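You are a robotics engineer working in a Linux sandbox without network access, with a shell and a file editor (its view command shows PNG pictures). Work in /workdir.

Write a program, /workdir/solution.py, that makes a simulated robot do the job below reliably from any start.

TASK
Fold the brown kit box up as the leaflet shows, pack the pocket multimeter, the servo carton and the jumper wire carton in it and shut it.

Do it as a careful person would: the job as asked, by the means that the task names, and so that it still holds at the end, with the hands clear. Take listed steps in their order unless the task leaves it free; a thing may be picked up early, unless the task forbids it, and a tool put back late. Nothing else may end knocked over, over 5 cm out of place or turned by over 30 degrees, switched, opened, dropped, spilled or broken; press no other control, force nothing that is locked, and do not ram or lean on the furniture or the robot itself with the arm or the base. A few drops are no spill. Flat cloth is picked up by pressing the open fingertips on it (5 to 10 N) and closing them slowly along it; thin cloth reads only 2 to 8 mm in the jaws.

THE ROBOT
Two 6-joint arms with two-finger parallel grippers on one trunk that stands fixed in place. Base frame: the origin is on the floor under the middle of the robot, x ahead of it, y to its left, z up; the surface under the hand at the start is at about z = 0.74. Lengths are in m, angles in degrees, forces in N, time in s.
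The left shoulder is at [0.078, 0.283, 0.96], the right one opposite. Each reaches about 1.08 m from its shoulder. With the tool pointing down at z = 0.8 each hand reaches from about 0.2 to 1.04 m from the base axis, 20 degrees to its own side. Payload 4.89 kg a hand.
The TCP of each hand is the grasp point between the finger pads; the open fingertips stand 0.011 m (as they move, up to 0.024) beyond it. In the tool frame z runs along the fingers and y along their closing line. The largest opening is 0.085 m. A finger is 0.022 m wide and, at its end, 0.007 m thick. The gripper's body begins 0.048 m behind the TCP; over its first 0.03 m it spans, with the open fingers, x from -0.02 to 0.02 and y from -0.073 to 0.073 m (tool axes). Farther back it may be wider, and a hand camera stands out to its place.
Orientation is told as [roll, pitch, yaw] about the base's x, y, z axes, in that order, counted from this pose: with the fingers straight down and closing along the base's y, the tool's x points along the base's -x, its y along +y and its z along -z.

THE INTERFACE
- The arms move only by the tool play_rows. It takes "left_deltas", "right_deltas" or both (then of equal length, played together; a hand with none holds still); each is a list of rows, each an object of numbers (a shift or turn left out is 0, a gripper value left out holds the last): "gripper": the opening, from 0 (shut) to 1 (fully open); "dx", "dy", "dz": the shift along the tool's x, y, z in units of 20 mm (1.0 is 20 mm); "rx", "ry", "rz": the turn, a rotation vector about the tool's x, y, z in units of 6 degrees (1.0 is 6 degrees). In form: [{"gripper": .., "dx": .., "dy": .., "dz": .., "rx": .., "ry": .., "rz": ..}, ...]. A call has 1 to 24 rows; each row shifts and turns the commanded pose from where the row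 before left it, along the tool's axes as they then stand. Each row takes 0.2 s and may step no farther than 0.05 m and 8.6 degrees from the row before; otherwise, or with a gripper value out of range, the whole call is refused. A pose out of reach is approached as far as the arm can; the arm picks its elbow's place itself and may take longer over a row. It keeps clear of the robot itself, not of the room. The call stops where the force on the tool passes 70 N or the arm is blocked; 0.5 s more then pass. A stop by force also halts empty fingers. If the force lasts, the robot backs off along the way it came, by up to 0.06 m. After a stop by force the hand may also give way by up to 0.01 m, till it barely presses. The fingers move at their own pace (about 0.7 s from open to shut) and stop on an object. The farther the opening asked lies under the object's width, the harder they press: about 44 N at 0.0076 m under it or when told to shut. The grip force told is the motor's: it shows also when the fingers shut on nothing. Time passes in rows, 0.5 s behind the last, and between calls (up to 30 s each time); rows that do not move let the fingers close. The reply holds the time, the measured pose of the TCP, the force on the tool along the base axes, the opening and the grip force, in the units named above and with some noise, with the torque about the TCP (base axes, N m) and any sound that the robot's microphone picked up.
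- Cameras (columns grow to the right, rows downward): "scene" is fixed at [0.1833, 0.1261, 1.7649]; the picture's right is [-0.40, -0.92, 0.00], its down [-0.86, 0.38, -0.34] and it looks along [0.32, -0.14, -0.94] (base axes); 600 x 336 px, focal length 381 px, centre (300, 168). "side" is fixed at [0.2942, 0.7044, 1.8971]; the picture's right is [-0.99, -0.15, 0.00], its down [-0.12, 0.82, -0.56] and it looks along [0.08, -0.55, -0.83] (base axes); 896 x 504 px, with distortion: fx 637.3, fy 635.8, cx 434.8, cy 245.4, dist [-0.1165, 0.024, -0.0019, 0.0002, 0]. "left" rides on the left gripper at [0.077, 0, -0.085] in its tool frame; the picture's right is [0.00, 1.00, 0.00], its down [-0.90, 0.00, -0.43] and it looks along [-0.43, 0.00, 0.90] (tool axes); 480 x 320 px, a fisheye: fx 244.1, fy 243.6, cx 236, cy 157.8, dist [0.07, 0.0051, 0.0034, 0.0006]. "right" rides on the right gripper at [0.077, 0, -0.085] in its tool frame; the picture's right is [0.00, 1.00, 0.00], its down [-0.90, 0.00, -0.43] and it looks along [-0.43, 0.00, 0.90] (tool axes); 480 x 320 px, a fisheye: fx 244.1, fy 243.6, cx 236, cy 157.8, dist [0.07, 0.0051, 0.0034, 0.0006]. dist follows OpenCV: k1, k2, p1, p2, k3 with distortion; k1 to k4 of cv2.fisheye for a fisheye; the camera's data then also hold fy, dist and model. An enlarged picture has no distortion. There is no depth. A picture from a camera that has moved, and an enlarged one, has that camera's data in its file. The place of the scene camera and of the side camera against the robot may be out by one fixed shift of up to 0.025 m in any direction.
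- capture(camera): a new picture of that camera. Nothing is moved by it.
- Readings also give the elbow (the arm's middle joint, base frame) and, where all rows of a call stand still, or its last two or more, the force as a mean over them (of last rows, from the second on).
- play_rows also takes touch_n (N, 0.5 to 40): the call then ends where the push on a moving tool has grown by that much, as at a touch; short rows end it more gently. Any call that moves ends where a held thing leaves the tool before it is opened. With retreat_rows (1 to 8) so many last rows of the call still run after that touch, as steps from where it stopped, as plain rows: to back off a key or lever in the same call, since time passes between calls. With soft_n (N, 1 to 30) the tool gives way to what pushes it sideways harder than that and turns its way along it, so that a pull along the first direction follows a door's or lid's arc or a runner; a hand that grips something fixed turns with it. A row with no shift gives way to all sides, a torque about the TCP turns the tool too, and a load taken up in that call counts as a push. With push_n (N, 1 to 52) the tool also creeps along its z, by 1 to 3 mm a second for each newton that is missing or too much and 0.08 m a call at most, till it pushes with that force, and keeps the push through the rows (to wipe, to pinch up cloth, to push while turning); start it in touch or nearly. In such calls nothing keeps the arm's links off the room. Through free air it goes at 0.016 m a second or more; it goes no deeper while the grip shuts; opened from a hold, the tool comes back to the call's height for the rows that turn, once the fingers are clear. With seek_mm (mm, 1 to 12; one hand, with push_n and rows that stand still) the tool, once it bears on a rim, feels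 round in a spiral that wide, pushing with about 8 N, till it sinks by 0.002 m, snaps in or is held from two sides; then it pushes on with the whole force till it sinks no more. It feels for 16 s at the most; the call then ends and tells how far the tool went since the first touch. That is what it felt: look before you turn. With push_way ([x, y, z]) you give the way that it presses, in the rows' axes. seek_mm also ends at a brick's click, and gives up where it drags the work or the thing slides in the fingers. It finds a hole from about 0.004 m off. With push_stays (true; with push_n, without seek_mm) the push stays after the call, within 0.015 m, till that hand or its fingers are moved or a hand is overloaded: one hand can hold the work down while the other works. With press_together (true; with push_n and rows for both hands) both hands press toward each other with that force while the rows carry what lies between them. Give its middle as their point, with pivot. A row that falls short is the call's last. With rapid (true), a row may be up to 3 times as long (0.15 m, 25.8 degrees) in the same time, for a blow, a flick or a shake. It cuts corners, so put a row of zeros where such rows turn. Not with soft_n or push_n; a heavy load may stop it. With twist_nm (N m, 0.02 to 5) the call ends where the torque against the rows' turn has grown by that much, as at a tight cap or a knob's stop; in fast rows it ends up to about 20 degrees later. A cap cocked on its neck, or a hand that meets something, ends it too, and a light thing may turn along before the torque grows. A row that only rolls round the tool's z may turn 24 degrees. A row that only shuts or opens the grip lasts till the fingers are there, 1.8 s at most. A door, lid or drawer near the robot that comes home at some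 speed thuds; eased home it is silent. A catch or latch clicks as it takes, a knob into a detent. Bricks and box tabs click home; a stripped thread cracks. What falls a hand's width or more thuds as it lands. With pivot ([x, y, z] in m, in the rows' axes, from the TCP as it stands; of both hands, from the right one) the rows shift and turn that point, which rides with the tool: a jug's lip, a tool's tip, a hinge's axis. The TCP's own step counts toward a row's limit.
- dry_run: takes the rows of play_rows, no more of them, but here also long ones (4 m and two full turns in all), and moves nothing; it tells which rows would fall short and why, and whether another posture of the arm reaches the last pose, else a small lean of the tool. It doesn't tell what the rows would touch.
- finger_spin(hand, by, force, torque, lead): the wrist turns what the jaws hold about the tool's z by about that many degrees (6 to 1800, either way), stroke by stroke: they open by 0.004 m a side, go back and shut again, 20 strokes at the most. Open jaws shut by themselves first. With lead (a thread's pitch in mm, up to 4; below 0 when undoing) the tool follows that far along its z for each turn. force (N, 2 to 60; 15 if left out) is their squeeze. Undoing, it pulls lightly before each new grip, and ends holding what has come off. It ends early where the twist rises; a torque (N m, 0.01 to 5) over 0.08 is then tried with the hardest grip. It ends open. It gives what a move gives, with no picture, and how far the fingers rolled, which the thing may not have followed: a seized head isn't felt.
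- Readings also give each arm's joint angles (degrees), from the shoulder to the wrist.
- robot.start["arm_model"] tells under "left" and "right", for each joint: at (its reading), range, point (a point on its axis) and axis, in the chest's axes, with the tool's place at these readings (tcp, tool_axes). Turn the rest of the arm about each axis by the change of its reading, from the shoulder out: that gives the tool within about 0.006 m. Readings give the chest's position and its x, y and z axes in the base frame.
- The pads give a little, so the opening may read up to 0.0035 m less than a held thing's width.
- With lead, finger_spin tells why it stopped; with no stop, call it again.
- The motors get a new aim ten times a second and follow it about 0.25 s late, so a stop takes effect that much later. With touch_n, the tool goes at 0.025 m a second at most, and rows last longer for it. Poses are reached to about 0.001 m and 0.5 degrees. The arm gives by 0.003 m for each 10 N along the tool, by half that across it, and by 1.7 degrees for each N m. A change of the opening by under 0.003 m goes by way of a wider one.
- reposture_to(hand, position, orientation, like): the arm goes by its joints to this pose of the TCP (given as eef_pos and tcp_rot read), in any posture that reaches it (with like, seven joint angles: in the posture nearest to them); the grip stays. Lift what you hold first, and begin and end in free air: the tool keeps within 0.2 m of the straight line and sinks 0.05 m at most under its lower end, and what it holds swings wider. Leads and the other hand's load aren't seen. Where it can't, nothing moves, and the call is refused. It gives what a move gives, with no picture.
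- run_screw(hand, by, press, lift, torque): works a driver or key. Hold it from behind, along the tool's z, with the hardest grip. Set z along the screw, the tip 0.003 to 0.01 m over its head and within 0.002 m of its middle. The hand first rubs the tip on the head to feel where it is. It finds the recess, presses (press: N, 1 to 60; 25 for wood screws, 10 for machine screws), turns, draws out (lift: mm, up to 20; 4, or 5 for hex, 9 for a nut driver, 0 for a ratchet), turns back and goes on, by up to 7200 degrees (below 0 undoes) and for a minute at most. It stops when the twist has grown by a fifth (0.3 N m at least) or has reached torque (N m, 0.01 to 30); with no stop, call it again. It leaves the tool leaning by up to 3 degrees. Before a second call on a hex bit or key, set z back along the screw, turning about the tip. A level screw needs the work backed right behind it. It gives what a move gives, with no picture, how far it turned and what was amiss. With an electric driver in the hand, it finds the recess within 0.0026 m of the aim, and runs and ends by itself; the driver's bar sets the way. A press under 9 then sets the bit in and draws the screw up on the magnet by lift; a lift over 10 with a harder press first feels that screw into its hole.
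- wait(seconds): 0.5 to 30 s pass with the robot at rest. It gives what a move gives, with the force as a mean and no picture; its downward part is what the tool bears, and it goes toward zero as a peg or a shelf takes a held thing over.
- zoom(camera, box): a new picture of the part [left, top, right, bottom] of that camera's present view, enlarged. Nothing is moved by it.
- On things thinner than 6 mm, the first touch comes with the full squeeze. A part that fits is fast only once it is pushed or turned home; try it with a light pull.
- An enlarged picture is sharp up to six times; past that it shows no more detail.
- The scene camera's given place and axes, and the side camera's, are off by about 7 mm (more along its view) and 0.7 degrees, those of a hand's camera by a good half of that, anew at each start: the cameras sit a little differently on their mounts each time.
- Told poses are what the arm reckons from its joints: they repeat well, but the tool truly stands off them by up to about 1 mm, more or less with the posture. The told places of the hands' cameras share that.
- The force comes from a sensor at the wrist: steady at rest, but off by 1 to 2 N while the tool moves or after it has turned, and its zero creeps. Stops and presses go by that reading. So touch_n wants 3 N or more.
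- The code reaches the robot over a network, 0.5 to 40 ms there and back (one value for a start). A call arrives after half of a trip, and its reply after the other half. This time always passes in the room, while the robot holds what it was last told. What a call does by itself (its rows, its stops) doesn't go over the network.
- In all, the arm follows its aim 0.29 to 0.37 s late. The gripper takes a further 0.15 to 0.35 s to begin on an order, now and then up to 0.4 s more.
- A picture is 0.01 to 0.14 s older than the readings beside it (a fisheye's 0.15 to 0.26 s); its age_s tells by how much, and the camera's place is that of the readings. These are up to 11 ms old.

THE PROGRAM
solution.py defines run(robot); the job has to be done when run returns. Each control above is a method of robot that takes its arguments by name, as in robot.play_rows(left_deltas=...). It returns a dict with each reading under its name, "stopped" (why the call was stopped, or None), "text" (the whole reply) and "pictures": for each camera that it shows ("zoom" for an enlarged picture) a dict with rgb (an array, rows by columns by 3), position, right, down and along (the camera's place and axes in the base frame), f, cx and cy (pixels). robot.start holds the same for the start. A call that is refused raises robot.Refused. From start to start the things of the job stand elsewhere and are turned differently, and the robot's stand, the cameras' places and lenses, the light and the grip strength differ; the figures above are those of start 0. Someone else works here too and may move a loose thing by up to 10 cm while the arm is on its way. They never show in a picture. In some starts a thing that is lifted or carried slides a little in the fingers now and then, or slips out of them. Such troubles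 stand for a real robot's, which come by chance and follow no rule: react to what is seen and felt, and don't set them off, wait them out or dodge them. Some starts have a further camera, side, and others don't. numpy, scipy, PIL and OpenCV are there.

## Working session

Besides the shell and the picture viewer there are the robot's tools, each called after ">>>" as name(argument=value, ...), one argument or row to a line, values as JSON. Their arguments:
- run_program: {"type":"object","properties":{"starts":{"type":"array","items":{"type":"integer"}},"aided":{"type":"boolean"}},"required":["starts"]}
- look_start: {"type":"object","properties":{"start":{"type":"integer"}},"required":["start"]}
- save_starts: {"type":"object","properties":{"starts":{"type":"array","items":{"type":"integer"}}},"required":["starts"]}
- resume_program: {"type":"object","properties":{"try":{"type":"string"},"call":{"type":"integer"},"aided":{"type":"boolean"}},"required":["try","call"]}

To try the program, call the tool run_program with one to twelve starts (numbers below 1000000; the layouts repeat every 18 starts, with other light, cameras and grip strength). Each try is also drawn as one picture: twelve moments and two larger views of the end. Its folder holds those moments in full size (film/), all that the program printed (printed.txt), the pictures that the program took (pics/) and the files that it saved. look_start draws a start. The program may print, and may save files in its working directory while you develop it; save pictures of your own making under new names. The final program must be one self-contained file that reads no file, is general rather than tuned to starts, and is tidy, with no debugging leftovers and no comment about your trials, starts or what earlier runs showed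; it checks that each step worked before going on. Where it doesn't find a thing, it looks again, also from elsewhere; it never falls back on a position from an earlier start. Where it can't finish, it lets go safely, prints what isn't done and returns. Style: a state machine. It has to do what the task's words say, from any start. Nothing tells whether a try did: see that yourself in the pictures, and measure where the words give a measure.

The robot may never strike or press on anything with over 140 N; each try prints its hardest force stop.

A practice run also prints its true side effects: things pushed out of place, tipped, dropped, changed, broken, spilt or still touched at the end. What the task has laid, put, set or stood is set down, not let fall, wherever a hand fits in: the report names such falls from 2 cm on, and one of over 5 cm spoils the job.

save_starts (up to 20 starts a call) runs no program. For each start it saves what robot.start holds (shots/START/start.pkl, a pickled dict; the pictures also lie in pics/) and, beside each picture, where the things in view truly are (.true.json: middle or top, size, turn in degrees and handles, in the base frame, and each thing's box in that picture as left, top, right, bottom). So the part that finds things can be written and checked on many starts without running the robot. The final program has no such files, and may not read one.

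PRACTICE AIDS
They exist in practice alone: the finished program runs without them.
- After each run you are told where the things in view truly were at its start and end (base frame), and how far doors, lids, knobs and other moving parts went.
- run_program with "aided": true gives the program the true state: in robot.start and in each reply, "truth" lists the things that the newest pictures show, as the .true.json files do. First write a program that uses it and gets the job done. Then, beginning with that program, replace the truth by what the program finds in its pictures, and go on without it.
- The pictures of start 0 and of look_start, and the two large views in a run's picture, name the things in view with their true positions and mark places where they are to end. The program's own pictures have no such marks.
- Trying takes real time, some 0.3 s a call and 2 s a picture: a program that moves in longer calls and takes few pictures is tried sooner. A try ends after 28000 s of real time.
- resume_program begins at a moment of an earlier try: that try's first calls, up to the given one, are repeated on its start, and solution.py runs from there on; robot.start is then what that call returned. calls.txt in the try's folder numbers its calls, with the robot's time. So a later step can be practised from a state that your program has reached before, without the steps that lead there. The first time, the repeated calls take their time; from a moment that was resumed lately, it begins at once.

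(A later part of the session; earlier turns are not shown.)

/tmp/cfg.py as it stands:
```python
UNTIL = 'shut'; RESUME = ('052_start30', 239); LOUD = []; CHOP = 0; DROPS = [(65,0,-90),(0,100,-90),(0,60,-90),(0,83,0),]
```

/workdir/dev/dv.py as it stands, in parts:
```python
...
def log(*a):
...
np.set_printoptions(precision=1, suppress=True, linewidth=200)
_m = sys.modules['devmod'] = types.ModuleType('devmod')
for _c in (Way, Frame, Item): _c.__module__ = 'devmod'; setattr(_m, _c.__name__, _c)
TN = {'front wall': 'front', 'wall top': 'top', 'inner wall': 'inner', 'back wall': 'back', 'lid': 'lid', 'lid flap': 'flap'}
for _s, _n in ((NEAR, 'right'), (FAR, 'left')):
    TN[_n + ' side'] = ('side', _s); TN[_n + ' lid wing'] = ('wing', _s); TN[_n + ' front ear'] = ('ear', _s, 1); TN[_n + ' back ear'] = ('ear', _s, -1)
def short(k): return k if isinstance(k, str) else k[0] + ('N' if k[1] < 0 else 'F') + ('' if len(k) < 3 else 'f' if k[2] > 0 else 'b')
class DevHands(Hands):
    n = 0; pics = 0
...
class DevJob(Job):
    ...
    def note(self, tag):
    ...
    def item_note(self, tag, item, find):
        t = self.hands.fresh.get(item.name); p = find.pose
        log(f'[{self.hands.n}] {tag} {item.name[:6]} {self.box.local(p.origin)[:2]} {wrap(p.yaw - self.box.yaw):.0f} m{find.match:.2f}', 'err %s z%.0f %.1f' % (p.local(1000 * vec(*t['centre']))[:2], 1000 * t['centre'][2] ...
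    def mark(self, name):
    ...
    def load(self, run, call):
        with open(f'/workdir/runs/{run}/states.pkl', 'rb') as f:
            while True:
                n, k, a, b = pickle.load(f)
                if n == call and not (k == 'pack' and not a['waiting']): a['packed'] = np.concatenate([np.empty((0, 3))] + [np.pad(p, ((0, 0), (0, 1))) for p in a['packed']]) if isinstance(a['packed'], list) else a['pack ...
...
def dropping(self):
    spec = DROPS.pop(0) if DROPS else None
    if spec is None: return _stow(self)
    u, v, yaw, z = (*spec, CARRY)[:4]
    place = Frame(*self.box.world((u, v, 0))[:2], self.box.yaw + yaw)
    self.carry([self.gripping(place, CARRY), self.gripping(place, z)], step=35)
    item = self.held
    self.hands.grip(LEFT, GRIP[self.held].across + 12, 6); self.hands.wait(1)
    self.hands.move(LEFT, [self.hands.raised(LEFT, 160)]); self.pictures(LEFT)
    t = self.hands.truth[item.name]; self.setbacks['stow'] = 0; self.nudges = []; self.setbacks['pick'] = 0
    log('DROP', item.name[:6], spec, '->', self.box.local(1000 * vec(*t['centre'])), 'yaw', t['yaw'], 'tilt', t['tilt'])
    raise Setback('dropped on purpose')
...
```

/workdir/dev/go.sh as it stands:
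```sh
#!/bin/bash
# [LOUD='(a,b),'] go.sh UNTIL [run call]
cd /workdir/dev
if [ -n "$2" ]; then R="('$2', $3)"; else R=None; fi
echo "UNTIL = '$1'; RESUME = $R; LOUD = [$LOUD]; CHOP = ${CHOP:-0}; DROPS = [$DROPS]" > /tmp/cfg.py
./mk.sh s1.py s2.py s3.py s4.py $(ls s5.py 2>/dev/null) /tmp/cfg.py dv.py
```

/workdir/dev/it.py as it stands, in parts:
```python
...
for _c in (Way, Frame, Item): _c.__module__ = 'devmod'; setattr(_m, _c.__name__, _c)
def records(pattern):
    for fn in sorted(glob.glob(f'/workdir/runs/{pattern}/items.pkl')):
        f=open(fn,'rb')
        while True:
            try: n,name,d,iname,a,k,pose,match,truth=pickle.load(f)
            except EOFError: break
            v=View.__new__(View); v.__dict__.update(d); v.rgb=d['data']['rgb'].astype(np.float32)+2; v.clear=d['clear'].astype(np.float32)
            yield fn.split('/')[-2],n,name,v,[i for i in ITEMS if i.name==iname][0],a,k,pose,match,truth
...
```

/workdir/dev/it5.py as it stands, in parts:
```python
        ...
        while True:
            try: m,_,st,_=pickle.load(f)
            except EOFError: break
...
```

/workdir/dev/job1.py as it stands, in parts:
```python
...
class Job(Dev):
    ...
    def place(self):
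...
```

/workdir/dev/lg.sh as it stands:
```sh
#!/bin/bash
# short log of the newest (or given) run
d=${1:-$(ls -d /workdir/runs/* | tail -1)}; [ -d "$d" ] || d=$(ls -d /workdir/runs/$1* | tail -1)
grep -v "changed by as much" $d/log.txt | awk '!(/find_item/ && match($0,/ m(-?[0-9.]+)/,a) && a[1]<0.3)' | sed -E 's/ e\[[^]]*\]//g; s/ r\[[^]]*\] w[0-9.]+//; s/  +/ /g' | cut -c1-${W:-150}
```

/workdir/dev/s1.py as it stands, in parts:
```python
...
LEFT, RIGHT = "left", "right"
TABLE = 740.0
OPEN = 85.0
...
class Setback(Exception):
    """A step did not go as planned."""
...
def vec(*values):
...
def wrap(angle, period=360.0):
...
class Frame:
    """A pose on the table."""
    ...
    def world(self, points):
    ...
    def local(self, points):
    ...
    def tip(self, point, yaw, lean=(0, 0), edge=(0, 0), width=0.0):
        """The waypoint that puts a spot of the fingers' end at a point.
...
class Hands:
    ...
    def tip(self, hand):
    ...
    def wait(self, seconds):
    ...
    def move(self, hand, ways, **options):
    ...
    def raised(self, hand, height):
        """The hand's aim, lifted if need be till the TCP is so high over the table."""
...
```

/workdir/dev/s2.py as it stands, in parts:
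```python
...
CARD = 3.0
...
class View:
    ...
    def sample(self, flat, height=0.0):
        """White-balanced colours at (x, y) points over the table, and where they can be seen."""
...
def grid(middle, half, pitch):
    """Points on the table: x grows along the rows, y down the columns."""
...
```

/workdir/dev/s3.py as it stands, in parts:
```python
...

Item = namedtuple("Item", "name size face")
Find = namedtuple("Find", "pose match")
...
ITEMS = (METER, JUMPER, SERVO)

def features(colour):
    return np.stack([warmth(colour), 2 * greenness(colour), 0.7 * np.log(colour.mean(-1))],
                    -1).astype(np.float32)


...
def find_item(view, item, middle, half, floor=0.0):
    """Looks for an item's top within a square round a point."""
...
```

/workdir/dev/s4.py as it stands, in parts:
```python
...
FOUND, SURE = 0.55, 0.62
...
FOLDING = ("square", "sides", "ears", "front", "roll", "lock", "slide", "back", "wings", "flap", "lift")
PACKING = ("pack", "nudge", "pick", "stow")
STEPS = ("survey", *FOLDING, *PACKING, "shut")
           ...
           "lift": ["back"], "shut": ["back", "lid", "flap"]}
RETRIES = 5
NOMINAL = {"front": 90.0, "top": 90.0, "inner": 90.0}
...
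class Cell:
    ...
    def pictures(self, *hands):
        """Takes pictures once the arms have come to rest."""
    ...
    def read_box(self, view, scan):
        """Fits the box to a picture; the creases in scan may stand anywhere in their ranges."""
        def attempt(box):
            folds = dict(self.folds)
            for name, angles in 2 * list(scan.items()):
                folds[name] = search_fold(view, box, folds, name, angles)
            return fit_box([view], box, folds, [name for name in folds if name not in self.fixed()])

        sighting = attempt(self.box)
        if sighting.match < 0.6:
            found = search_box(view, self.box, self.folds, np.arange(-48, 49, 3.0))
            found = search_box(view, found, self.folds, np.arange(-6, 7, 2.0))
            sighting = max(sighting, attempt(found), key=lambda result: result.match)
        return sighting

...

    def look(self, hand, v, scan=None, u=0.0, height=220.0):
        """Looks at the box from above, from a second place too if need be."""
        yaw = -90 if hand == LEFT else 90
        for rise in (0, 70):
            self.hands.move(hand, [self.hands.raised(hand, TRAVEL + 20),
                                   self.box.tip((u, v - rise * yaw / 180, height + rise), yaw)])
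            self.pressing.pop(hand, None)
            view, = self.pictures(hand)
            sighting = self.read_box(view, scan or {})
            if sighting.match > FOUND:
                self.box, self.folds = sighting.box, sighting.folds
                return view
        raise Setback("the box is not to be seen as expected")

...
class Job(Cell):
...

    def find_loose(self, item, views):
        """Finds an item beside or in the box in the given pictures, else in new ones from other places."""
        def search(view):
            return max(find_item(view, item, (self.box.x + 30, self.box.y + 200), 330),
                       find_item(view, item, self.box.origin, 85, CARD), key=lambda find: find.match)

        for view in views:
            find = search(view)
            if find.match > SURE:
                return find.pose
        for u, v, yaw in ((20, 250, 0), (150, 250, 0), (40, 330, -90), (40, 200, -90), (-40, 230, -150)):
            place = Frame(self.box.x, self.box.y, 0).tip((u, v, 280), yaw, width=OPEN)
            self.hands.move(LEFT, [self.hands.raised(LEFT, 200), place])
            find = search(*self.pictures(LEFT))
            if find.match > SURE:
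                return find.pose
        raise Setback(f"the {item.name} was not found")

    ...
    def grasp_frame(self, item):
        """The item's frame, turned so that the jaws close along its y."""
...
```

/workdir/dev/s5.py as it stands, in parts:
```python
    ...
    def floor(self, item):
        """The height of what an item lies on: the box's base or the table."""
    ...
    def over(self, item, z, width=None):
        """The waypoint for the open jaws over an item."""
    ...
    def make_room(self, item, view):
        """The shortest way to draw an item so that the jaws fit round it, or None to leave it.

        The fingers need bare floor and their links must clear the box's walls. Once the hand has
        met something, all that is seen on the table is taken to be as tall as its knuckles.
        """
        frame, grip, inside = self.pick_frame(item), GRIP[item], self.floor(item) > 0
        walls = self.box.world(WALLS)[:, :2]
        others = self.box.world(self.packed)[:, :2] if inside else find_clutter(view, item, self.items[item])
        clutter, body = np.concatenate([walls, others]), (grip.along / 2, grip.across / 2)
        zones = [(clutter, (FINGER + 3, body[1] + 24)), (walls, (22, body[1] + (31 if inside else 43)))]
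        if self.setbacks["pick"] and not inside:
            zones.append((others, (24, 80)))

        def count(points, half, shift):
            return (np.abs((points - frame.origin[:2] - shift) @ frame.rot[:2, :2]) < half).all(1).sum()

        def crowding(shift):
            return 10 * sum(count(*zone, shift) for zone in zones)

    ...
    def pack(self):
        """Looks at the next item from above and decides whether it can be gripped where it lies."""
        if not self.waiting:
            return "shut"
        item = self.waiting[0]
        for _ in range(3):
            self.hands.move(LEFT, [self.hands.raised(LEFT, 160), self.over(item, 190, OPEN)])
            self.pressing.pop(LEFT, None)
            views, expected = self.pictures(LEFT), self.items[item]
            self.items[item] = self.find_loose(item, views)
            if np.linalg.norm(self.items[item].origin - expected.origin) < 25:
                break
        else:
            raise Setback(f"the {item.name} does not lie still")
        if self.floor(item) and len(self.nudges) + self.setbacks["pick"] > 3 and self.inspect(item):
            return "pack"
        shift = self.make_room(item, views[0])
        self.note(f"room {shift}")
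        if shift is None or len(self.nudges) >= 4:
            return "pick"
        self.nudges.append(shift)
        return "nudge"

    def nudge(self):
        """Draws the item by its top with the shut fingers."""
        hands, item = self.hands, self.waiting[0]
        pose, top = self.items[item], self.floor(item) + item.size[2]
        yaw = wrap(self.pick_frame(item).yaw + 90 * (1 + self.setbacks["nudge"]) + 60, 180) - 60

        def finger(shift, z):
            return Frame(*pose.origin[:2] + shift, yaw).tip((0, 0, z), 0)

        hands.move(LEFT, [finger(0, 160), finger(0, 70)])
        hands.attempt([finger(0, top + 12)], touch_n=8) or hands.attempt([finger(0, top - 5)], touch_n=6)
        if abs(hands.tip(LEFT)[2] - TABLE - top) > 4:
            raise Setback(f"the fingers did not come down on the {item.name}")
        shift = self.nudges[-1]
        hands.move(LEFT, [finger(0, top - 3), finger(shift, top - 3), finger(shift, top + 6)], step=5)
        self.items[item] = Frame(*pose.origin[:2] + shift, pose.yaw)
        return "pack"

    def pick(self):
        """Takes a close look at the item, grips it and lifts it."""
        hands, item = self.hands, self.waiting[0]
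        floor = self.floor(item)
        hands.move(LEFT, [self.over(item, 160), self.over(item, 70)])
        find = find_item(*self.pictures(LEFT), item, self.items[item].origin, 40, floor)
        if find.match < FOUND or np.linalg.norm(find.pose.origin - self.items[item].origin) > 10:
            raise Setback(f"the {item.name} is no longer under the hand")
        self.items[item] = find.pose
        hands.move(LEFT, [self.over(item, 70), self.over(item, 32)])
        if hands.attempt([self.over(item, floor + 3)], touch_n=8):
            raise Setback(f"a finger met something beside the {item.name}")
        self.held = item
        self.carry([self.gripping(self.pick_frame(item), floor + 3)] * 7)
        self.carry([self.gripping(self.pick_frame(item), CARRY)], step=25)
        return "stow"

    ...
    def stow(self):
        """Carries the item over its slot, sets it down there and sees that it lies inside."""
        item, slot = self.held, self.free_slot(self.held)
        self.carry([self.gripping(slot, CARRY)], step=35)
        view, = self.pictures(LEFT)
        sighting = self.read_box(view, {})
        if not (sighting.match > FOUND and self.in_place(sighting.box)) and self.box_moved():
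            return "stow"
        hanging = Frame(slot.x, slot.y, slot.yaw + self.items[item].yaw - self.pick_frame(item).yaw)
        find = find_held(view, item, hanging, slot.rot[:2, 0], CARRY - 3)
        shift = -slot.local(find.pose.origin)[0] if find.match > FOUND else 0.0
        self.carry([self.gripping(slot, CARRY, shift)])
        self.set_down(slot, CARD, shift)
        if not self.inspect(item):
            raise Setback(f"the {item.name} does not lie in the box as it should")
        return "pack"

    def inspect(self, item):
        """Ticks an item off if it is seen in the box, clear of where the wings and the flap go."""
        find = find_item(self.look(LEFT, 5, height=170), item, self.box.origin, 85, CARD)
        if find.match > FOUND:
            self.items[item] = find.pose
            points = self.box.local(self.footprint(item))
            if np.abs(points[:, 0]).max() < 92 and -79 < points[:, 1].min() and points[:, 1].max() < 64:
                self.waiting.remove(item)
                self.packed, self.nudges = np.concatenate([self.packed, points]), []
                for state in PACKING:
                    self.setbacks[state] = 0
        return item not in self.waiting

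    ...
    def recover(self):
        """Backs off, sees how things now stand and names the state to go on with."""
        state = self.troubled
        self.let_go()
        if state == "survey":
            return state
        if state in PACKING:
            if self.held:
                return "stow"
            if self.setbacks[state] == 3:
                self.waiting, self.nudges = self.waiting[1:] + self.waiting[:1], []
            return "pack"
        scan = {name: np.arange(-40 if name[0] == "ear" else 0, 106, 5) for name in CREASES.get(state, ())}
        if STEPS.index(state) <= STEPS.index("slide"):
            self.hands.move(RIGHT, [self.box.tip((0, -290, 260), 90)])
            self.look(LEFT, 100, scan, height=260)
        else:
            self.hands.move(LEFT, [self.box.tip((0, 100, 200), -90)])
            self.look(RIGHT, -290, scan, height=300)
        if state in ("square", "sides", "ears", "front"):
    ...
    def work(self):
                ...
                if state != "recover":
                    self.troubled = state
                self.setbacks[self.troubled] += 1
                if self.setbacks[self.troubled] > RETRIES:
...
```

```bash
cd /workdir/dev; python3 - <<'E'
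s=open('s3.py').read()
a=s.index('Item = namedtuple'); b=s.index('ITEMS = ')
s=s[:a]+'''Item = namedtuple("Item", "name size paint face")
Find = namedtuple("Find", "pose match")

# Colours are told against the table's. A face lists the patches printed on the top: half length
# in x, from y, to y, and the colour.
WHITE, GREY, BROWN = (1.45, 1.42, 1.4), (0.75, 0.75, 0.75), (0.7, 0.5, 0.33)
METER = Item("pocket multimeter", (54, 90, 17), (1.25, 0.9, 0.2), (
    (27, -45, 45, (1.15, 0.84, 0.34)), (23, -41, 41, (0.36, 0.36, 0.36)), (13, -38, -33, (0.65, 0.65, 0.65)),
    (18, 7, 13, (0.6, 0.6, 0.6)), (19.5, 16, 37, (0.95, 1.0, 0.92)), (13, 22, 32, (0.7, 0.75, 0.7))))
SERVO = Item("servo carton", (66, 44, 21), (0.24, 0.43, 0.86), (
    (33, -22, 22, (0.31, 0.52, 1.0)), (32, -18, -2, WHITE), (28, 4, 13, (0.75, 0.9, 1.25))))
JUMPER = Item("jumper wire carton", (86, 38, 17), (0.28, 0.68, 0.4), (
    (43, -19, 19, (0.4, 0.8, 0.5)), (42, -15.5, -1.5, WHITE), (37, 4, 11, (0.8, 1.1, 0.85))))
'''+s[b:]
s=s.replace('''def features(colour):''','''def face_down(item):
    return item._replace(face=((*item.face[0][:3], item.paint),))


def features(colour):''')
s+='''

def find_paint(view, item, middle, half):
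    """The middle of the largest patch in an item's own colour, however the item stands; or None."""
    pitch = 2.0
    points = grid(middle, half, pitch)
    colour, seen = view.sample(points, 35)
    hue, own = features(cv2.GaussianBlur(np.float32(colour), (0, 0), 1))[..., :2], features(vec(*item.paint))[:2]
    strength = hue @ own / (own @ own)
    mask = seen & (strength > 0.5) & (np.linalg.norm(hue - strength[..., None] * own, axis=-1) < 0.4 * strength)
    mask = cv2.morphologyEx(np.uint8(mask), cv2.MORPH_CLOSE, np.ones((9, 9), np.uint8))
    outlines = cv2.findContours(mask, cv2.RETR_EXTERNAL, cv2.CHAIN_APPROX_SIMPLE)[0]
    patches = [cv2.moments(cv2.convexHull(outline)) for outline in outlines]
    patch = max(patches, key=lambda moments: moments["m00"], default={"m00": 0})
    if patch["m00"] * pitch ** 2 < 600:
        return None
    return vec(*points[0, 0] + pitch * vec(patch["m10"], patch["m01"]) / patch["m00"], TABLE)
'''
open('s3.py','w').write(s)

s=open('s4.py').read()
a=s.index('    def find_loose'); b=s.index('        for u, v, yaw in ((20, 250, 0)')
s=s[:a]+'''    def spot(self, view, item, middle, half, floor):
        """Looks for an item that lies flat. After a mishap it may lie face down."""
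        faces = (item, face_down(item)) if self.setbacks["pack"] else (item,)
        return max((find_item(view, face, middle, half, floor) for face in faces), key=lambda find: find.match)

    def search(self, view, item):
        return max(self.spot(view, item, (self.box.x + 30, self.box.y + 200), 330, 0),
                   self.spot(view, item, self.box.origin, 85, CARD), key=lambda find: find.match)

    def find_loose(self, item, views):
        """Finds an item beside or in the box in the given pictures, else in new ones from other places."""
        for view in views:
            find = self.search(view, item)
            if find.match > SURE:
                return find.pose
'''+s[b:]
s=s.replace("find = search(*self.pictures(LEFT))","find = self.search(*self.pictures(LEFT), item)")
s=s.replace('PACKING = ("pack", "nudge", "pick", "stow")','PACKING = ("pack", "nudge", "pick", "stow", "retrieve")')
s=s.replace("RETRIES = 5","RETRIES = 7")
open('s4.py','w').write(s)

s=open('s5.py').read()
s=s.replace('self.setbacks["pick"] and not inside','self.setbacks["pack"] and not inside').replace('''Once the hand has
        met something, all that is seen on the table is taken to be as tall as its knuckles.''','''After a mishap,
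        all that is seen on the table is taken to be as tall as the hand's knuckles.''')
s=s.replace('''self.floor(item) and len(self.nudges) + self.setbacks["pick"] > 3 and self.inspect(item)''','''self.floor(item) and self.setbacks["pack"] > 4 and self.inspect(item)''')
a=s.index('    def nudge(self)'); b=s.index('    def pick(self)')
s=s[:a]+'''    def drag(self, place, shift):
        """Draws what lies at a place by its top, with the shut fingers; returns the top's height."""
        def finger(share, z):
            return Frame(*place.origin[:2] + share * shift, wrap(place.yaw + 60, 180) - 60).tip((0, 0, z), 0)

        hands = self.hands
        hands.move(LEFT, [hands.raised(LEFT, 160), finger(0, 160), finger(0, 70)])
        if not hands.attempt([finger(0, 11)], touch_n=6):
            raise Setback("the fingers came down on nothing")
        top = hands.tip(LEFT)[2] - TABLE
        hands.move(LEFT, [finger(0, top - 3), finger(1, top - 3), finger(1, top + 6)], step=5)
        return top

    def nudge(self):
        """Draws the item to where the jaws have room. Each try turns the hand the other way."""
        item, shift = self.waiting[0], self.nudges[-1]
        pose = self.items[item]
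        self.drag(Frame(pose.x, pose.y, self.grasp_frame(item).yaw + 90 * len(self.nudges)), shift)
        self.items[item] = Frame(*pose.origin[:2] + shift, pose.yaw)
        return "pack"

    def sweep(self, u, v, away):
        """Passes the fingers just over the front wall, to push off what leans on it."""
        def finger(out, z):
            return self.box.tip((u, 78 + away * out, z), -180)

        self.hands.move(LEFT, [self.hands.raised(LEFT, 160), finger(-60, 160), finger(-60, 80)])
        if not self.hands.attempt([finger(-60, 56), finger(abs(v - 78) + 25, 56)], touch_n=12):
            self.hands.wait(0.5)

    def topple(self, u, v, away):
        """Draws an item that stands on edge away from the front wall and tips it over."""
        def finger(out, z):
            return self.box.tip((u, v + away * out, z), -180)

        top = self.drag(Frame(*self.box.world((u, v, 0))[:2], self.box.yaw), 35 * away * self.box.rot[:2, 1])
        if top > 32:
            self.hands.move(LEFT, [finger(5, top + 6)])
            self.hands.attempt([finger(5, top - 14), finger(22, top - 14), finger(60, top)], touch_n=12)

    def retrieve(self):
        """Looks for the item from over the front wall, and lays it flat if it has fallen badly."""
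        item = self.waiting[0]
        for remedy in (self.sweep, self.topple, self.sweep, None):
            self.hands.move(LEFT, [self.hands.raised(LEFT, 160), self.box.tip((50, 78, 210), 0, width=OPEN)])
            view, = self.pictures(LEFT)
            find = self.search(view, item)
            if find.match > SURE:
                self.items[item] = find.pose
                break
            paint = find_paint(view, item, self.box.world((0, 60, 0)), 110)
            if paint is None or remedy is None:
                break
            u, v, _ = self.box.local(paint)
            self.note(f"{remedy.__name__} {u:.0f} {v:.0f}")
            remedy(u, v, np.sign(v - 78))
        return "pack"

'''+s[b:]
s=s.replace("find = find_item(*self.pictures(LEFT), item, self.items[item].origin, 40, floor)","find = self.spot(*self.pictures(LEFT), item, self.items[item].origin, 40, floor)")
s=s.replace("find = find_item(self.look(LEFT, 5, height=170), item","find = self.spot(self.look(LEFT, 5, height=170), item")
s=s.replace('''                for state in PACKING:
                    self.setbacks[state] = 0
''','''                self.setbacks["pack"] = 0
''')
s=s.replace('''        if state in PACKING:
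            if self.held:
                return "stow"
            if self.setbacks[state] == 3:
                self.waiting, self.nudges = self.waiting[1:] + self.waiting[:1], []
            return "pack"
''','''        if state == "pack":
            if self.held:
                return "stow"
            if self.setbacks[state] == 4:
                self.waiting, self.nudges = self.waiting[1:] + self.waiting[:1], []
            return "retrieve"
''').replace("self.troubled = state\n",'self.troubled = "pack" if state in PACKING else state\n')
open('s5.py','w').write(s)

s=open('dv.py').read()
s=s.replace("self.setbacks['stow'] = 0; self.nudges = []; self.setbacks['pick'] = 0","self.setbacks['pack'] = 0; self.nudges = []")
s=s.replace('''_m = sys.modules['devmod'] = types.ModuleType('devmod')
for _c in (Way, Frame, Item): _c.__module__ = 'devmod'; setattr(_m, _c.__name__, _c)
''','''_m = sys.modules['devmod'] = types.ModuleType('devmod')
for _c in (Way, Frame, Item): _c.__module__ = 'devmod'; setattr(_m, _c.__name__, _c)
class OldItem(tuple):
    def __new__(cls, name, *a): return [i for i in ITEMS if i.name == name][0]
class Unp(pickle.Unpickler):
    def find_class(self, m, n): return OldItem if n == 'Item' else super().find_class(m, n)
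''').replace("n, k, a, b = pickle.load(f)","n, k, a, b = Unp(f).load()")
s=s.replace("log(f'[{self.hands.n}] {tag} {item.name[:6]} ","log(f'[{self.hands.n}] {tag} {item.name[:6]}{\"\" if len(item.face) > 1 else \"_\"} ")
open('dv.py','w').write(s)
s=open('it.py').read()
s=s.replace("def records(","""class OldItem(tuple):
    def __new__(cls, name, *a): return [i for i in ITEMS if i.name == name][0]
class Unp(pickle.Unpickler):
    def find_class(self, m, n): return OldItem if n == 'Item' else super().find_class(m, n)
def records(""")
open('it.py','w').write(s)
E
sed -i 's/pickle.load(f)/Unp(f).load()/' it5.py
sed -i 's/a\[1\]<0.3/a[1]<0.5/' lg.sh
DROPS='(0,60,-90),(0,92,-90),(0,78,-90),(20,72,0),(-20,85,0),(0,70,-45),' ./go.sh shut 052_start30 239; echo ok
```

```text
ok
```

>>> resume_program(
  try="052_start30",
  call=239,
  aided=true,
)

```text
start 30: the program ran to its end; ended at 942 s after 229 calls; force stops 0; side effects: none; picture: runs/055_start30/film.png
truly, at the start (base frame, m): brown kit box middle [0.407, -0.177, 0.741], turned 156.0 degrees; pocket multimeter middle [0.524, 0.15, 0.748], turned -77.0 degrees; brown kit box inside top [0.406, -0.178, 0.743], turned 156.0 degrees; servo carton middle [0.34, 0.07, 0.75], turned 100.0 degrees; jumper wire carton middle [0.542, 0.041, 0.748], turned 3.0 degrees; box leaflet middle [0.717, -0.174, 0.873], turned -92.0 degrees; brown kit box left back ear middle [0.478, -0.324, 0.741], turned to 0.0 degrees (shut 90.0, open 0.0); brown kit box left lid wing middle [0.427, -0.415, 0.741], turned to 0.0 degrees (shut 90.0, open 0.0); brown kit box left side middle [0.521, -0.228, 0.741], turned to 0.0 degrees (shut 90.0, open 0.0); yellow patch plug middle [0.45, 0.228, 0.746],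 turned -90.0 degrees; brown kit box left front ear middle [0.565, -0.13, 0.741], turned to -0.0 degrees (shut 90.0, open 0.0); brown kit box back wall middle [0.364, -0.273, 0.741], turned to -0.0 degrees (shut 90.0, open 0.0); brown kit box lid middle [0.323, -0.365, 0.741], turned to -0.0 degrees (shut 90.0, open 0.0); yellow patch plug middle [0.45, 0.318, 0.746], turned -90.0 degrees; brown kit box inner wall middle [0.472, -0.03, 0.741], turned to -0.0 degrees (shut 90.0, open 0.0); brown kit box wall top middle [0.461, -0.055, 0.741], turned to -0.0 degrees (shut 90.0, open 0.0)
truly, at the end (base frame, m): brown kit box middle [0.425, -0.129, 0.741], turned 179.0 degrees; pocket multimeter middle [0.38, -0.132, 0.751], turned 0.0 degrees; brown kit box inside top [0.425, -0.131, 0.743], turned 179.0 degrees; servo carton middle [0.464, -0.093, 0.753], turned -1.0 degrees; jumper wire carton middle [0.464, -0.159, 0.751], turned -1.0 degrees; brown kit box wall top middle [0.427, -0.05, 0.79], turned to 88.5 degrees (shut 90.0, open 0.0); brown kit box inner wall middle [0.427, -0.054, 0.766], turned to 90.7 degrees (shut 90.0, open 0.0); brown kit box front wall middle [0.427, -0.047, 0.766], turned to 89.4 degrees (shut 90.0, open 0.0); brown kit box lid flap middle [0.421, -0.374, 0.879], turned to 52.9 degrees (shut 90.0, open 0.0); brown kit box left side middle [0.527, -0.131, 0.766], turned to 90.1 degrees (shut 90.0, open 0.0); brown kit box right side middle [0.324, -0.127, 0.766], turned to 90.1 degrees (shut 90.0, open 0.0); brown kit box left back ear middle [0.498, -0.21, 0.765], turned to 85.9 degrees (shut 90.0, open 0.0); brown kit box right back ear middle [0.349, -0.207, 0.765], turned to 88.3 degrees (shut 90.0, open 0.0); brown kit box back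 wall middle [0.423, -0.23, 0.756], turned to 36.2 degrees (shut 90.0, open 0.0); brown kit box lid middle [0.422, -0.311, 0.815], turned to -0.5 degrees (shut 90.0, open 0.0); brown kit box left lid wing middle [0.517, -0.305, 0.831], turned to 94.7 degrees (shut 90.0, open 0.0)
truly, parts that move: brown kit box left back ear turns from 90 (shut) to 0 (open) degrees: 0 at the start, 0 to 86.2 on the way, 85.9 at the end; brown kit box left lid wing turns from 90 (shut) to 0 (open) degrees: 0 at the start, 0 to 94.7 on the way, 94.7 at the end; brown kit box left side turns from 90 (shut) to 0 (open) degrees: 0 at the start, 0 to 90.1 on the way, 90.1 at the end; brown kit box left front ear turns from 90 (shut) to 0 (open) degrees: -0 at the start, -0 to -0 on the way, -0 at the end; brown kit box back wall turns from 90 (shut) to 0 (open) degrees: -0 at the start, -0 to 38.1 on the way, 36.2 at the end; brown kit box lid turns from 90 (shut) to 0 (open) degrees: -0 at the start, -0.5 to -0 on the way, -0.5 at the end; brown kit box inner wall turns from 90 (shut) to 0 (open) degrees: -0 at the start, -0 to 90.7 on the way, 90.7 at the end; brown kit box wall top turns from 90 (shut) to 0 (open) degrees: -0 at the start, -0 to 88.5 on the way, 88.5 at the end
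stow: dropped on purpose
stow: dropped on purpose
stow: dropped on purpose
stow: dropped on purpose
stow: dropped on purpose
stow: dropped on purpose
```

```bash
cd /workdir; dev/lg.sh | grep -v "^==" | head -120
```

```text
DROP pocket (0, 60, -90) -> [ 0.5 48.2 39. ] yaw 180.0 tilt 41
[246] SETBACK dropped on purpose l[ 0.2 59.8 142.5] w66.4 lid=-0
[251] sweep -1 59 l[ 49.8 77.9 209.5] w85.3 
[258] find_item pocket [-0.4 24.6] 179 m0.61 err [-0.1 -0.7] z2 1.1
[258] find_item pocket [-0.9 24.9] 180 m0.82 err [-0.6 -0.4] z2 0.9
[261] find_item pocket [ 0.6 25.1] 179 m0.59 err [ 0.9 -0.1] z2 1.2
[261] find_item pocket [ 0.3 25.9] 180 m0.81 err [0.6 0.7] z2 0.8
[261] room None l[ -0.3 24.7 190. ] w84.8 
[264] find_item pocket [ 0.3 26.1] -180 m0.79 err [0.6 0.9] z2 0.2
DROP pocket (0, 92, -90) -> [ -3.1 133.2 8. ] yaw 180.0 tilt 0
[274] SETBACK dropped on purpose l[ 0.5 91.9 142.5] w66.4 
[279] find_item pocket [ -3.2 132.5] 180 m0.77 err [-0.1 -0.7] z-0 0.5
[282] find_item pocket [ -2.7 132.3] 180 m0.70 err [ 0.4 -0.9] z-0 0.5
[282] room [40. 69.3] l[ -2.6 132.6 189.6] w85.3 
[288] find_item pocket [ 38.2 202.9] 180 m0.82 err [0.8 0.5] z-0 0.5
[288] room None l[ 38. 202.4 189.7] w85.3 
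[291] find_item pocket [ 38.1 203.2] 180 m0.81 err [0.7 0.7] z-0 0.7
DROP pocket (0, 78, -90) -> [ 2. 124.2 8. ] yaw 180.0 tilt 0
[301] SETBACK dropped on purpose l[ -0.2 78.1 142.7] w66.4 
[306] find_item pocket [ 2. 123.4] 180 m0.77 err [ 0. -0.9] z-0 0.5
[309] find_item pocket [ 2.6 123.8] 180 m0.70 err [ 0.6 -0.5] z-0 0.7
[309] room [45. 77.9] l[ 1.4 122.7 189.1] w85.3 
[315] find_item pocket [ 44.8 202.9] 179 m0.79 err [0.4 0.3] z-0 0.0
[315] room None l[ 45.7 202.4 189.7] w85.3 
[318] find_item pocket [ 44.9 203.3] 180 m0.76 err [0.5 0.8] z-0 -0.4
DROP pocket (20, 72, 0) -> [ 18.1 103.3 8. ] yaw -91.0 tilt 0
[328] SETBACK dropped on purpose l[ 20.5 72. 143.3] w66.4 
[333] find_item pocket [ 18. 102.9] -91 m0.76 err [-0.5 0.1] z-0 -0.1
[336] find_item pocket [ 18.1 102.5] -90 m0.73 err [-0.8 -0. ] z-0 -0.3
[336] room [15.5 58. ] l[ 17.4 102.7 190.3] w85.3 
[342] find_item pocket [ 32.3 160. ] -91 m0.79 err [-0.5 -0.6] z-0 0.0
[342] room None l[ 32.6 160.3 190. ] w85.3 
[345] find_item pocket [ 32. 160.1] -91 m0.79 err [-0.4 -0.3] z-0 0.0
DROP pocket (-20, 85, 0) -> [-25.9 106. 27. ] yaw 80.0 tilt 90
[355] SETBACK dropped on purpose l[-19.7 85.1 142.9] w66.4 
[360] sweep -26 105 l[ 50.5 78.1 209.9] w85.3 
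[367] topple -26 105 l[ 50. 78.1 210.7] w85.3 
[375] find_item pocket_ [-28.7 124.2] 97 m0.86 err [-0.2 0.3] z-0 0.9 TILT 180
[378] find_item pocket_ [-29.4 125.1] -84 m0.80 err [1.1 0.2] z-0 0.9 TILT 180
[378] room [56.3 32.5] l[-28.2 124.1 190.5] w85.3 
[384] find_item pocket_ [ 27.2 155.9] 97 m0.74 err [0.8 2.4] z-0 -0.0 TILT 180
[384] room None l[ 24.4 158.1 189.9] w85.3 
[387] find_item pocket [ 18.6 204.2] 97 m0.54 err [-48.1 0.1] z-0 0.0 TILT 180
[387] find_item pocket_ [ 27.5 156. ] -82 m0.69 err [-0.7 -2.7] z-0 -0.2 TILT 180
DROP pocket (0, 70, -45) -> [ 18.1 103.3 8. ] yaw 98.0 tilt 180
[397] SETBACK dropped on purpose l[ 0.1 69.7 142.9] w66.4 
[402] find_item pocket_ [ 17.9 102.8] 98 m0.81 err [ 0.5 -0.3] z-0 0.7 TILT 180
[402] find_item pocket_ [ 17.4 101.6] -82 m0.76 err [-1.7 0.9] z-0 0.7 TILT 180
[405] find_item pocket_ [ 18.6 102.8] 98 m0.79 err [0.6 0.4] z-0 0.7 TILT 180
[405] find_item pocket_ [ 16.7 101.2] -83 m0.69 err [-2. 1.7] z-0 1.0 TILT 180
[405] room [15.5 58. ] l[ 17.6 102. 190.2] w85.3 
[411] find_item pocket_ [ 34.7 159.9] 97 m0.76 
[411] room None l[ 33.3 160.5 189.1] w85.3 
[414] find_item pocket [ 28.1 208.6] 98 m0.52 
[414] find_item pocket_ [ 35.2 160. ] 97 m0.72 
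[421] l box 426,-110,-1.2 m0.63 err [ -1. -18.8] 0.2 
[421] find_held pocket [-94.1 -74. ] -92 m0.23 err [-52.9 47. ] z72 -87.2 TILT 180
[428] l box 425,-128,-1.3 m0.80 err [-0.4 -0.6] 0.3 
[428] find_item pocket_ [-45.9 -5.6] -179 m0.63 err [-0.5 -1. ] z2 0.6 TILT 180
[431] find_item jumper [122.1 174.5] 0 m0.87 err [-0.4 0.6] z-0 0.1
[431] room None l[113.1 170.1 190.3] w85.3 
[434] find_item jumper [122.4 174.9] 0 m0.88 err [-0.7 0.2] z-0 -0.0
[441] l box 424,-128,-1.3 m0.95 err [ 0.6 -1. ] 0.3 
[441] find_held jumper [ 43.8 -29.8] -0 m0.70 err [-2.5 0.1] z72 0.5
[448] l box 426,-128,-1.2 m0.84 err [-0.8 -1.3] 0.2 
[448] find_item jumper [ 40.3 -30.5] -0 m0.86 err [-1.5 0. ] z2 0.6
[451] find_item servo [-90.2 198.6] 105 m0.84 err [ 0.2 -0.1] z-0 0.3
[451] room None l[-91.3 195.8 189.8] w84.8 
[454] find_item servo [-90.2 198.8] 105 m0.91 err [ 0. -0.] z-0 0.2
[461] l box 428,-128,-1.2 m0.74 err [-2.8 -0.7] 0.2 
[461] find_held servo [36.6 29.8] -0 m0.85 err [-1.2 2.7] z70 0.6
[468] l box 425,-127,-1.2 m0.80 err [-0.4 -1.5] 0.2 
[468] find_item servo [39.1 35.7] -0 m0.81 err [-1.3 -0.4] z2 0.2
```

```bash
cd /workdir/dev; python3 - <<'E'
s=open('s4.py').read()
s=s.replace('''    def look(self, hand, v, scan=None, u=0.0, height=220.0):
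        """Looks at the box from above, from a second place too if need be."""
        yaw = -90 if hand == LEFT else 90
''','''    def look(self, hand, v, scan=None, u=0.0, height=220.0, turned=0.0):
        """Looks at the box from above, from a second place too if need be."""
        yaw = turned + (-90 if hand == LEFT else 90)
''')
s=s.replace("        if sighting.match < 0.6:\n            found","        if sighting.match < 0.8:\n            found")
s=s.replace("sighting = max(sighting, attempt(found), key=lambda result: result.match)","second = attempt(found)\n            if second.match > sighting.match + 0.05:\n                return second")
open('s4.py','w').write(s)
s=open('s5.py').read()
s=s.replace('''            self.hands.move(LEFT, [self.hands.raised(LEFT, 160), self.box.tip((50, 78, 210), 0, width=OPEN)])
            view, = self.pictures(LEFT)
''','''            view = self.look(LEFT, 78, u=50, turned=90)
''')
s=s.replace("if not (sighting.match > FOUND and self.in_place","if not (sighting.match > 0.7 and self.in_place")
s=s.replace('''        if not self.hands.attempt([finger(-60, 56), finger(abs(v - 78) + 25, 56)], touch_n=12):
            self.hands.wait(0.5)
''','''        self.hands.attempt([finger(-60, 56), finger(abs(v - 78) + 25, 56)], touch_n=12)
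''')
open('s5.py','w').write(s)
E
grep -h " box " ../runs/052*/log.txt | grep -o " m[0-9.]*" | cut -c3-5 | sort | uniq -c
DROPS='(40,83,0),(30,72,0),(40,64,-90),(40,90,-90),(0,80,-45),(40,-5,-45),None,(36,84,-90),(36,70,-90),(30,65,0),(0,88,0),(0,76,-45),(-30,15,-90),' ./go.sh shut 052_start30 259; echo ok
```

```text
      1 0.4
      2 0.6
     18 0.7
     95 0.8
    131 0.9
      7 1.0
ok
```

>>> resume_program(
  try="052_start30",
  call=259,
  aided=true,
)

```text
start 30: the program ran to its end; ended at 1385 s after 452 calls; force stops 0; side effects: home wires was dropped, not set down; home servo was dropped, not set down; servo carton was let fall 5 cm into its place; jumper wire carton was let fall 7 cm into its place; picture: runs/056_start30/film.png
truly, at the start (base frame, m): brown kit box middle [0.407, -0.177, 0.741], turned 156.0 degrees; pocket multimeter middle [0.524, 0.15, 0.748], turned -77.0 degrees; brown kit box inside top [0.406, -0.178, 0.743], turned 156.0 degrees; servo carton middle [0.34, 0.07, 0.75], turned 100.0 degrees; jumper wire carton middle [0.542, 0.041, 0.748], turned 3.0 degrees; box leaflet middle [0.717, -0.174, 0.873], turned -92.0 degrees; brown kit box left back ear middle [0.478, -0.324, 0.741], turned to 0.0 degrees (shut 90.0, open 0.0); brown kit box left lid wing middle [0.427, -0.415, 0.741], turned to 0.0 degrees (shut 90.0, open 0.0); brown kit box left side middle [0.521, -0.228, 0.741], turned to 0.0 degrees (shut 90.0, open 0.0); yellow patch plug middle [0.45, 0.228, 0.746], turned -90.0 degrees; brown kit box left front ear middle [0.565, -0.13, 0.741], turned to -0.0 degrees (shut 90.0, open 0.0); brown kit box back wall middle [0.364, -0.273, 0.741], turned to -0.0 degrees (shut 90.0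, open 0.0); brown kit box lid middle [0.323, -0.365, 0.741], turned to -0.0 degrees (shut 90.0, open 0.0); yellow patch plug middle [0.45, 0.318, 0.746], turned -90.0 degrees; brown kit box inner wall middle [0.472, -0.03, 0.741], turned to -0.0 degrees (shut 90.0, open 0.0); brown kit box wall top middle [0.461, -0.055, 0.741], turned to -0.0 degrees (shut 90.0, open 0.0)
truly, at the end (base frame, m): brown kit box middle [0.409, -0.127, 0.741], turned -178.0 degrees; pocket multimeter middle [0.364, -0.153, 0.751], turned -177.0 degrees; brown kit box inside top [0.409, -0.129, 0.743], turned -178.0 degrees; servo carton middle [0.398, 0.032, 0.762], turned -9.0 degrees; jumper wire carton middle [0.431, -0.09, 0.751], turned 2.0 degrees; brown kit box wall top middle [0.406, -0.049, 0.789], turned to 93.8 degrees (shut 90.0, open 0.0); brown kit box front wall middle [0.406, -0.046, 0.766], turned to 89.4 degrees (shut 90.0, open 0.0); brown kit box inner wall middle [0.406, -0.053, 0.765], turned to 85.3 degrees (shut 90.0, open 0.0); brown kit box lid flap middle [0.418, -0.377, 0.873], turned to 52.9 degrees (shut 90.0, open 0.0); brown kit box right side middle [0.307, -0.131, 0.766], turned to 90.1 degrees (shut 90.0, open 0.0); brown kit box left side middle [0.51, -0.123, 0.766], turned to 90.1 degrees (shut 90.0, open 0.0); yellow patch plug middle [0.45, 0.228, 0.746], turned -90.0 degrees; brown kit box lid middle [0.416, -0.312, 0.811], turned to -0.9 degrees (shut 90.0, open 0.0); brown kit box left lid wing middle [0.511, -0.301, 0.828], turned to 94.6 degrees (shut 90.0, open 0.0); brown kit box right lid wing middle [0.32, -0.308, 0.828], turned to 93.7 degrees (shut 90.0, open 0.0); brown kit box right back ear middle [0.337, -0.209, 0.765], turned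 to 88.2 degrees (shut 90.0, open 0.0)
truly, parts that move: brown kit box left back ear turns from 90 (shut) to 0 (open) degrees: 0 at the start, 0 to 86.2 on the way, 85.8 at the end; brown kit box left lid wing turns from 90 (shut) to 0 (open) degrees: 0 at the start, 0 to 94.7 on the way, 94.6 at the end; brown kit box left side turns from 90 (shut) to 0 (open) degrees: 0 at the start, 0 to 90.1 on the way, 90.1 at the end; brown kit box left front ear turns from 90 (shut) to 0 (open) degrees: -0 at the start, -0 to -0 on the way, -0 at the end; brown kit box back wall turns from 90 (shut) to 0 (open) degrees: -0 at the start, -0 to 38.1 on the way, 34.6 at the end; brown kit box lid turns from 90 (shut) to 0 (open) degrees: -0 at the start, -0.9 to -0 on the way, -0.9 at the end; brown kit box inner wall turns from 90 (shut) to 0 (open) degrees: -0 at the start, -0 to 90.6 on the way, 85.3 at the end; brown kit box wall top turns from 90 (shut) to 0 (open) degrees: -0 at the start, -0 to 95 on the way, 93.8 at the end
stow: dropped on purpose
stow: dropped on purpose
pick: a finger met something beside the jumper wire carton
pick: a finger met something beside the jumper wire carton
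pick: a finger met something beside the jumper wire carton
stow: dropped on purpose
stow: dropped on purpose
stow: dropped on purpose
pick: the servo carton is no longer under the hand
pick: the servo carton is no longer under the hand
pick: the servo carton is no longer under the hand
pick: a finger met something beside the jumper wire carton
pick: the servo carton is no longer under the hand
pick: the servo carton is no longer under the hand
pick: the servo carton is no longer under the hand
pick: the servo carton is no longer under the hand
pick: the servo carton is no longer under the hand
pick: the servo carton is no longer under the hand
pick: the servo carton is no longer under the hand
pick: the servo carton is no longer under the hand
Not done: pack, nudge, pick, stow, retrieve, shut
```

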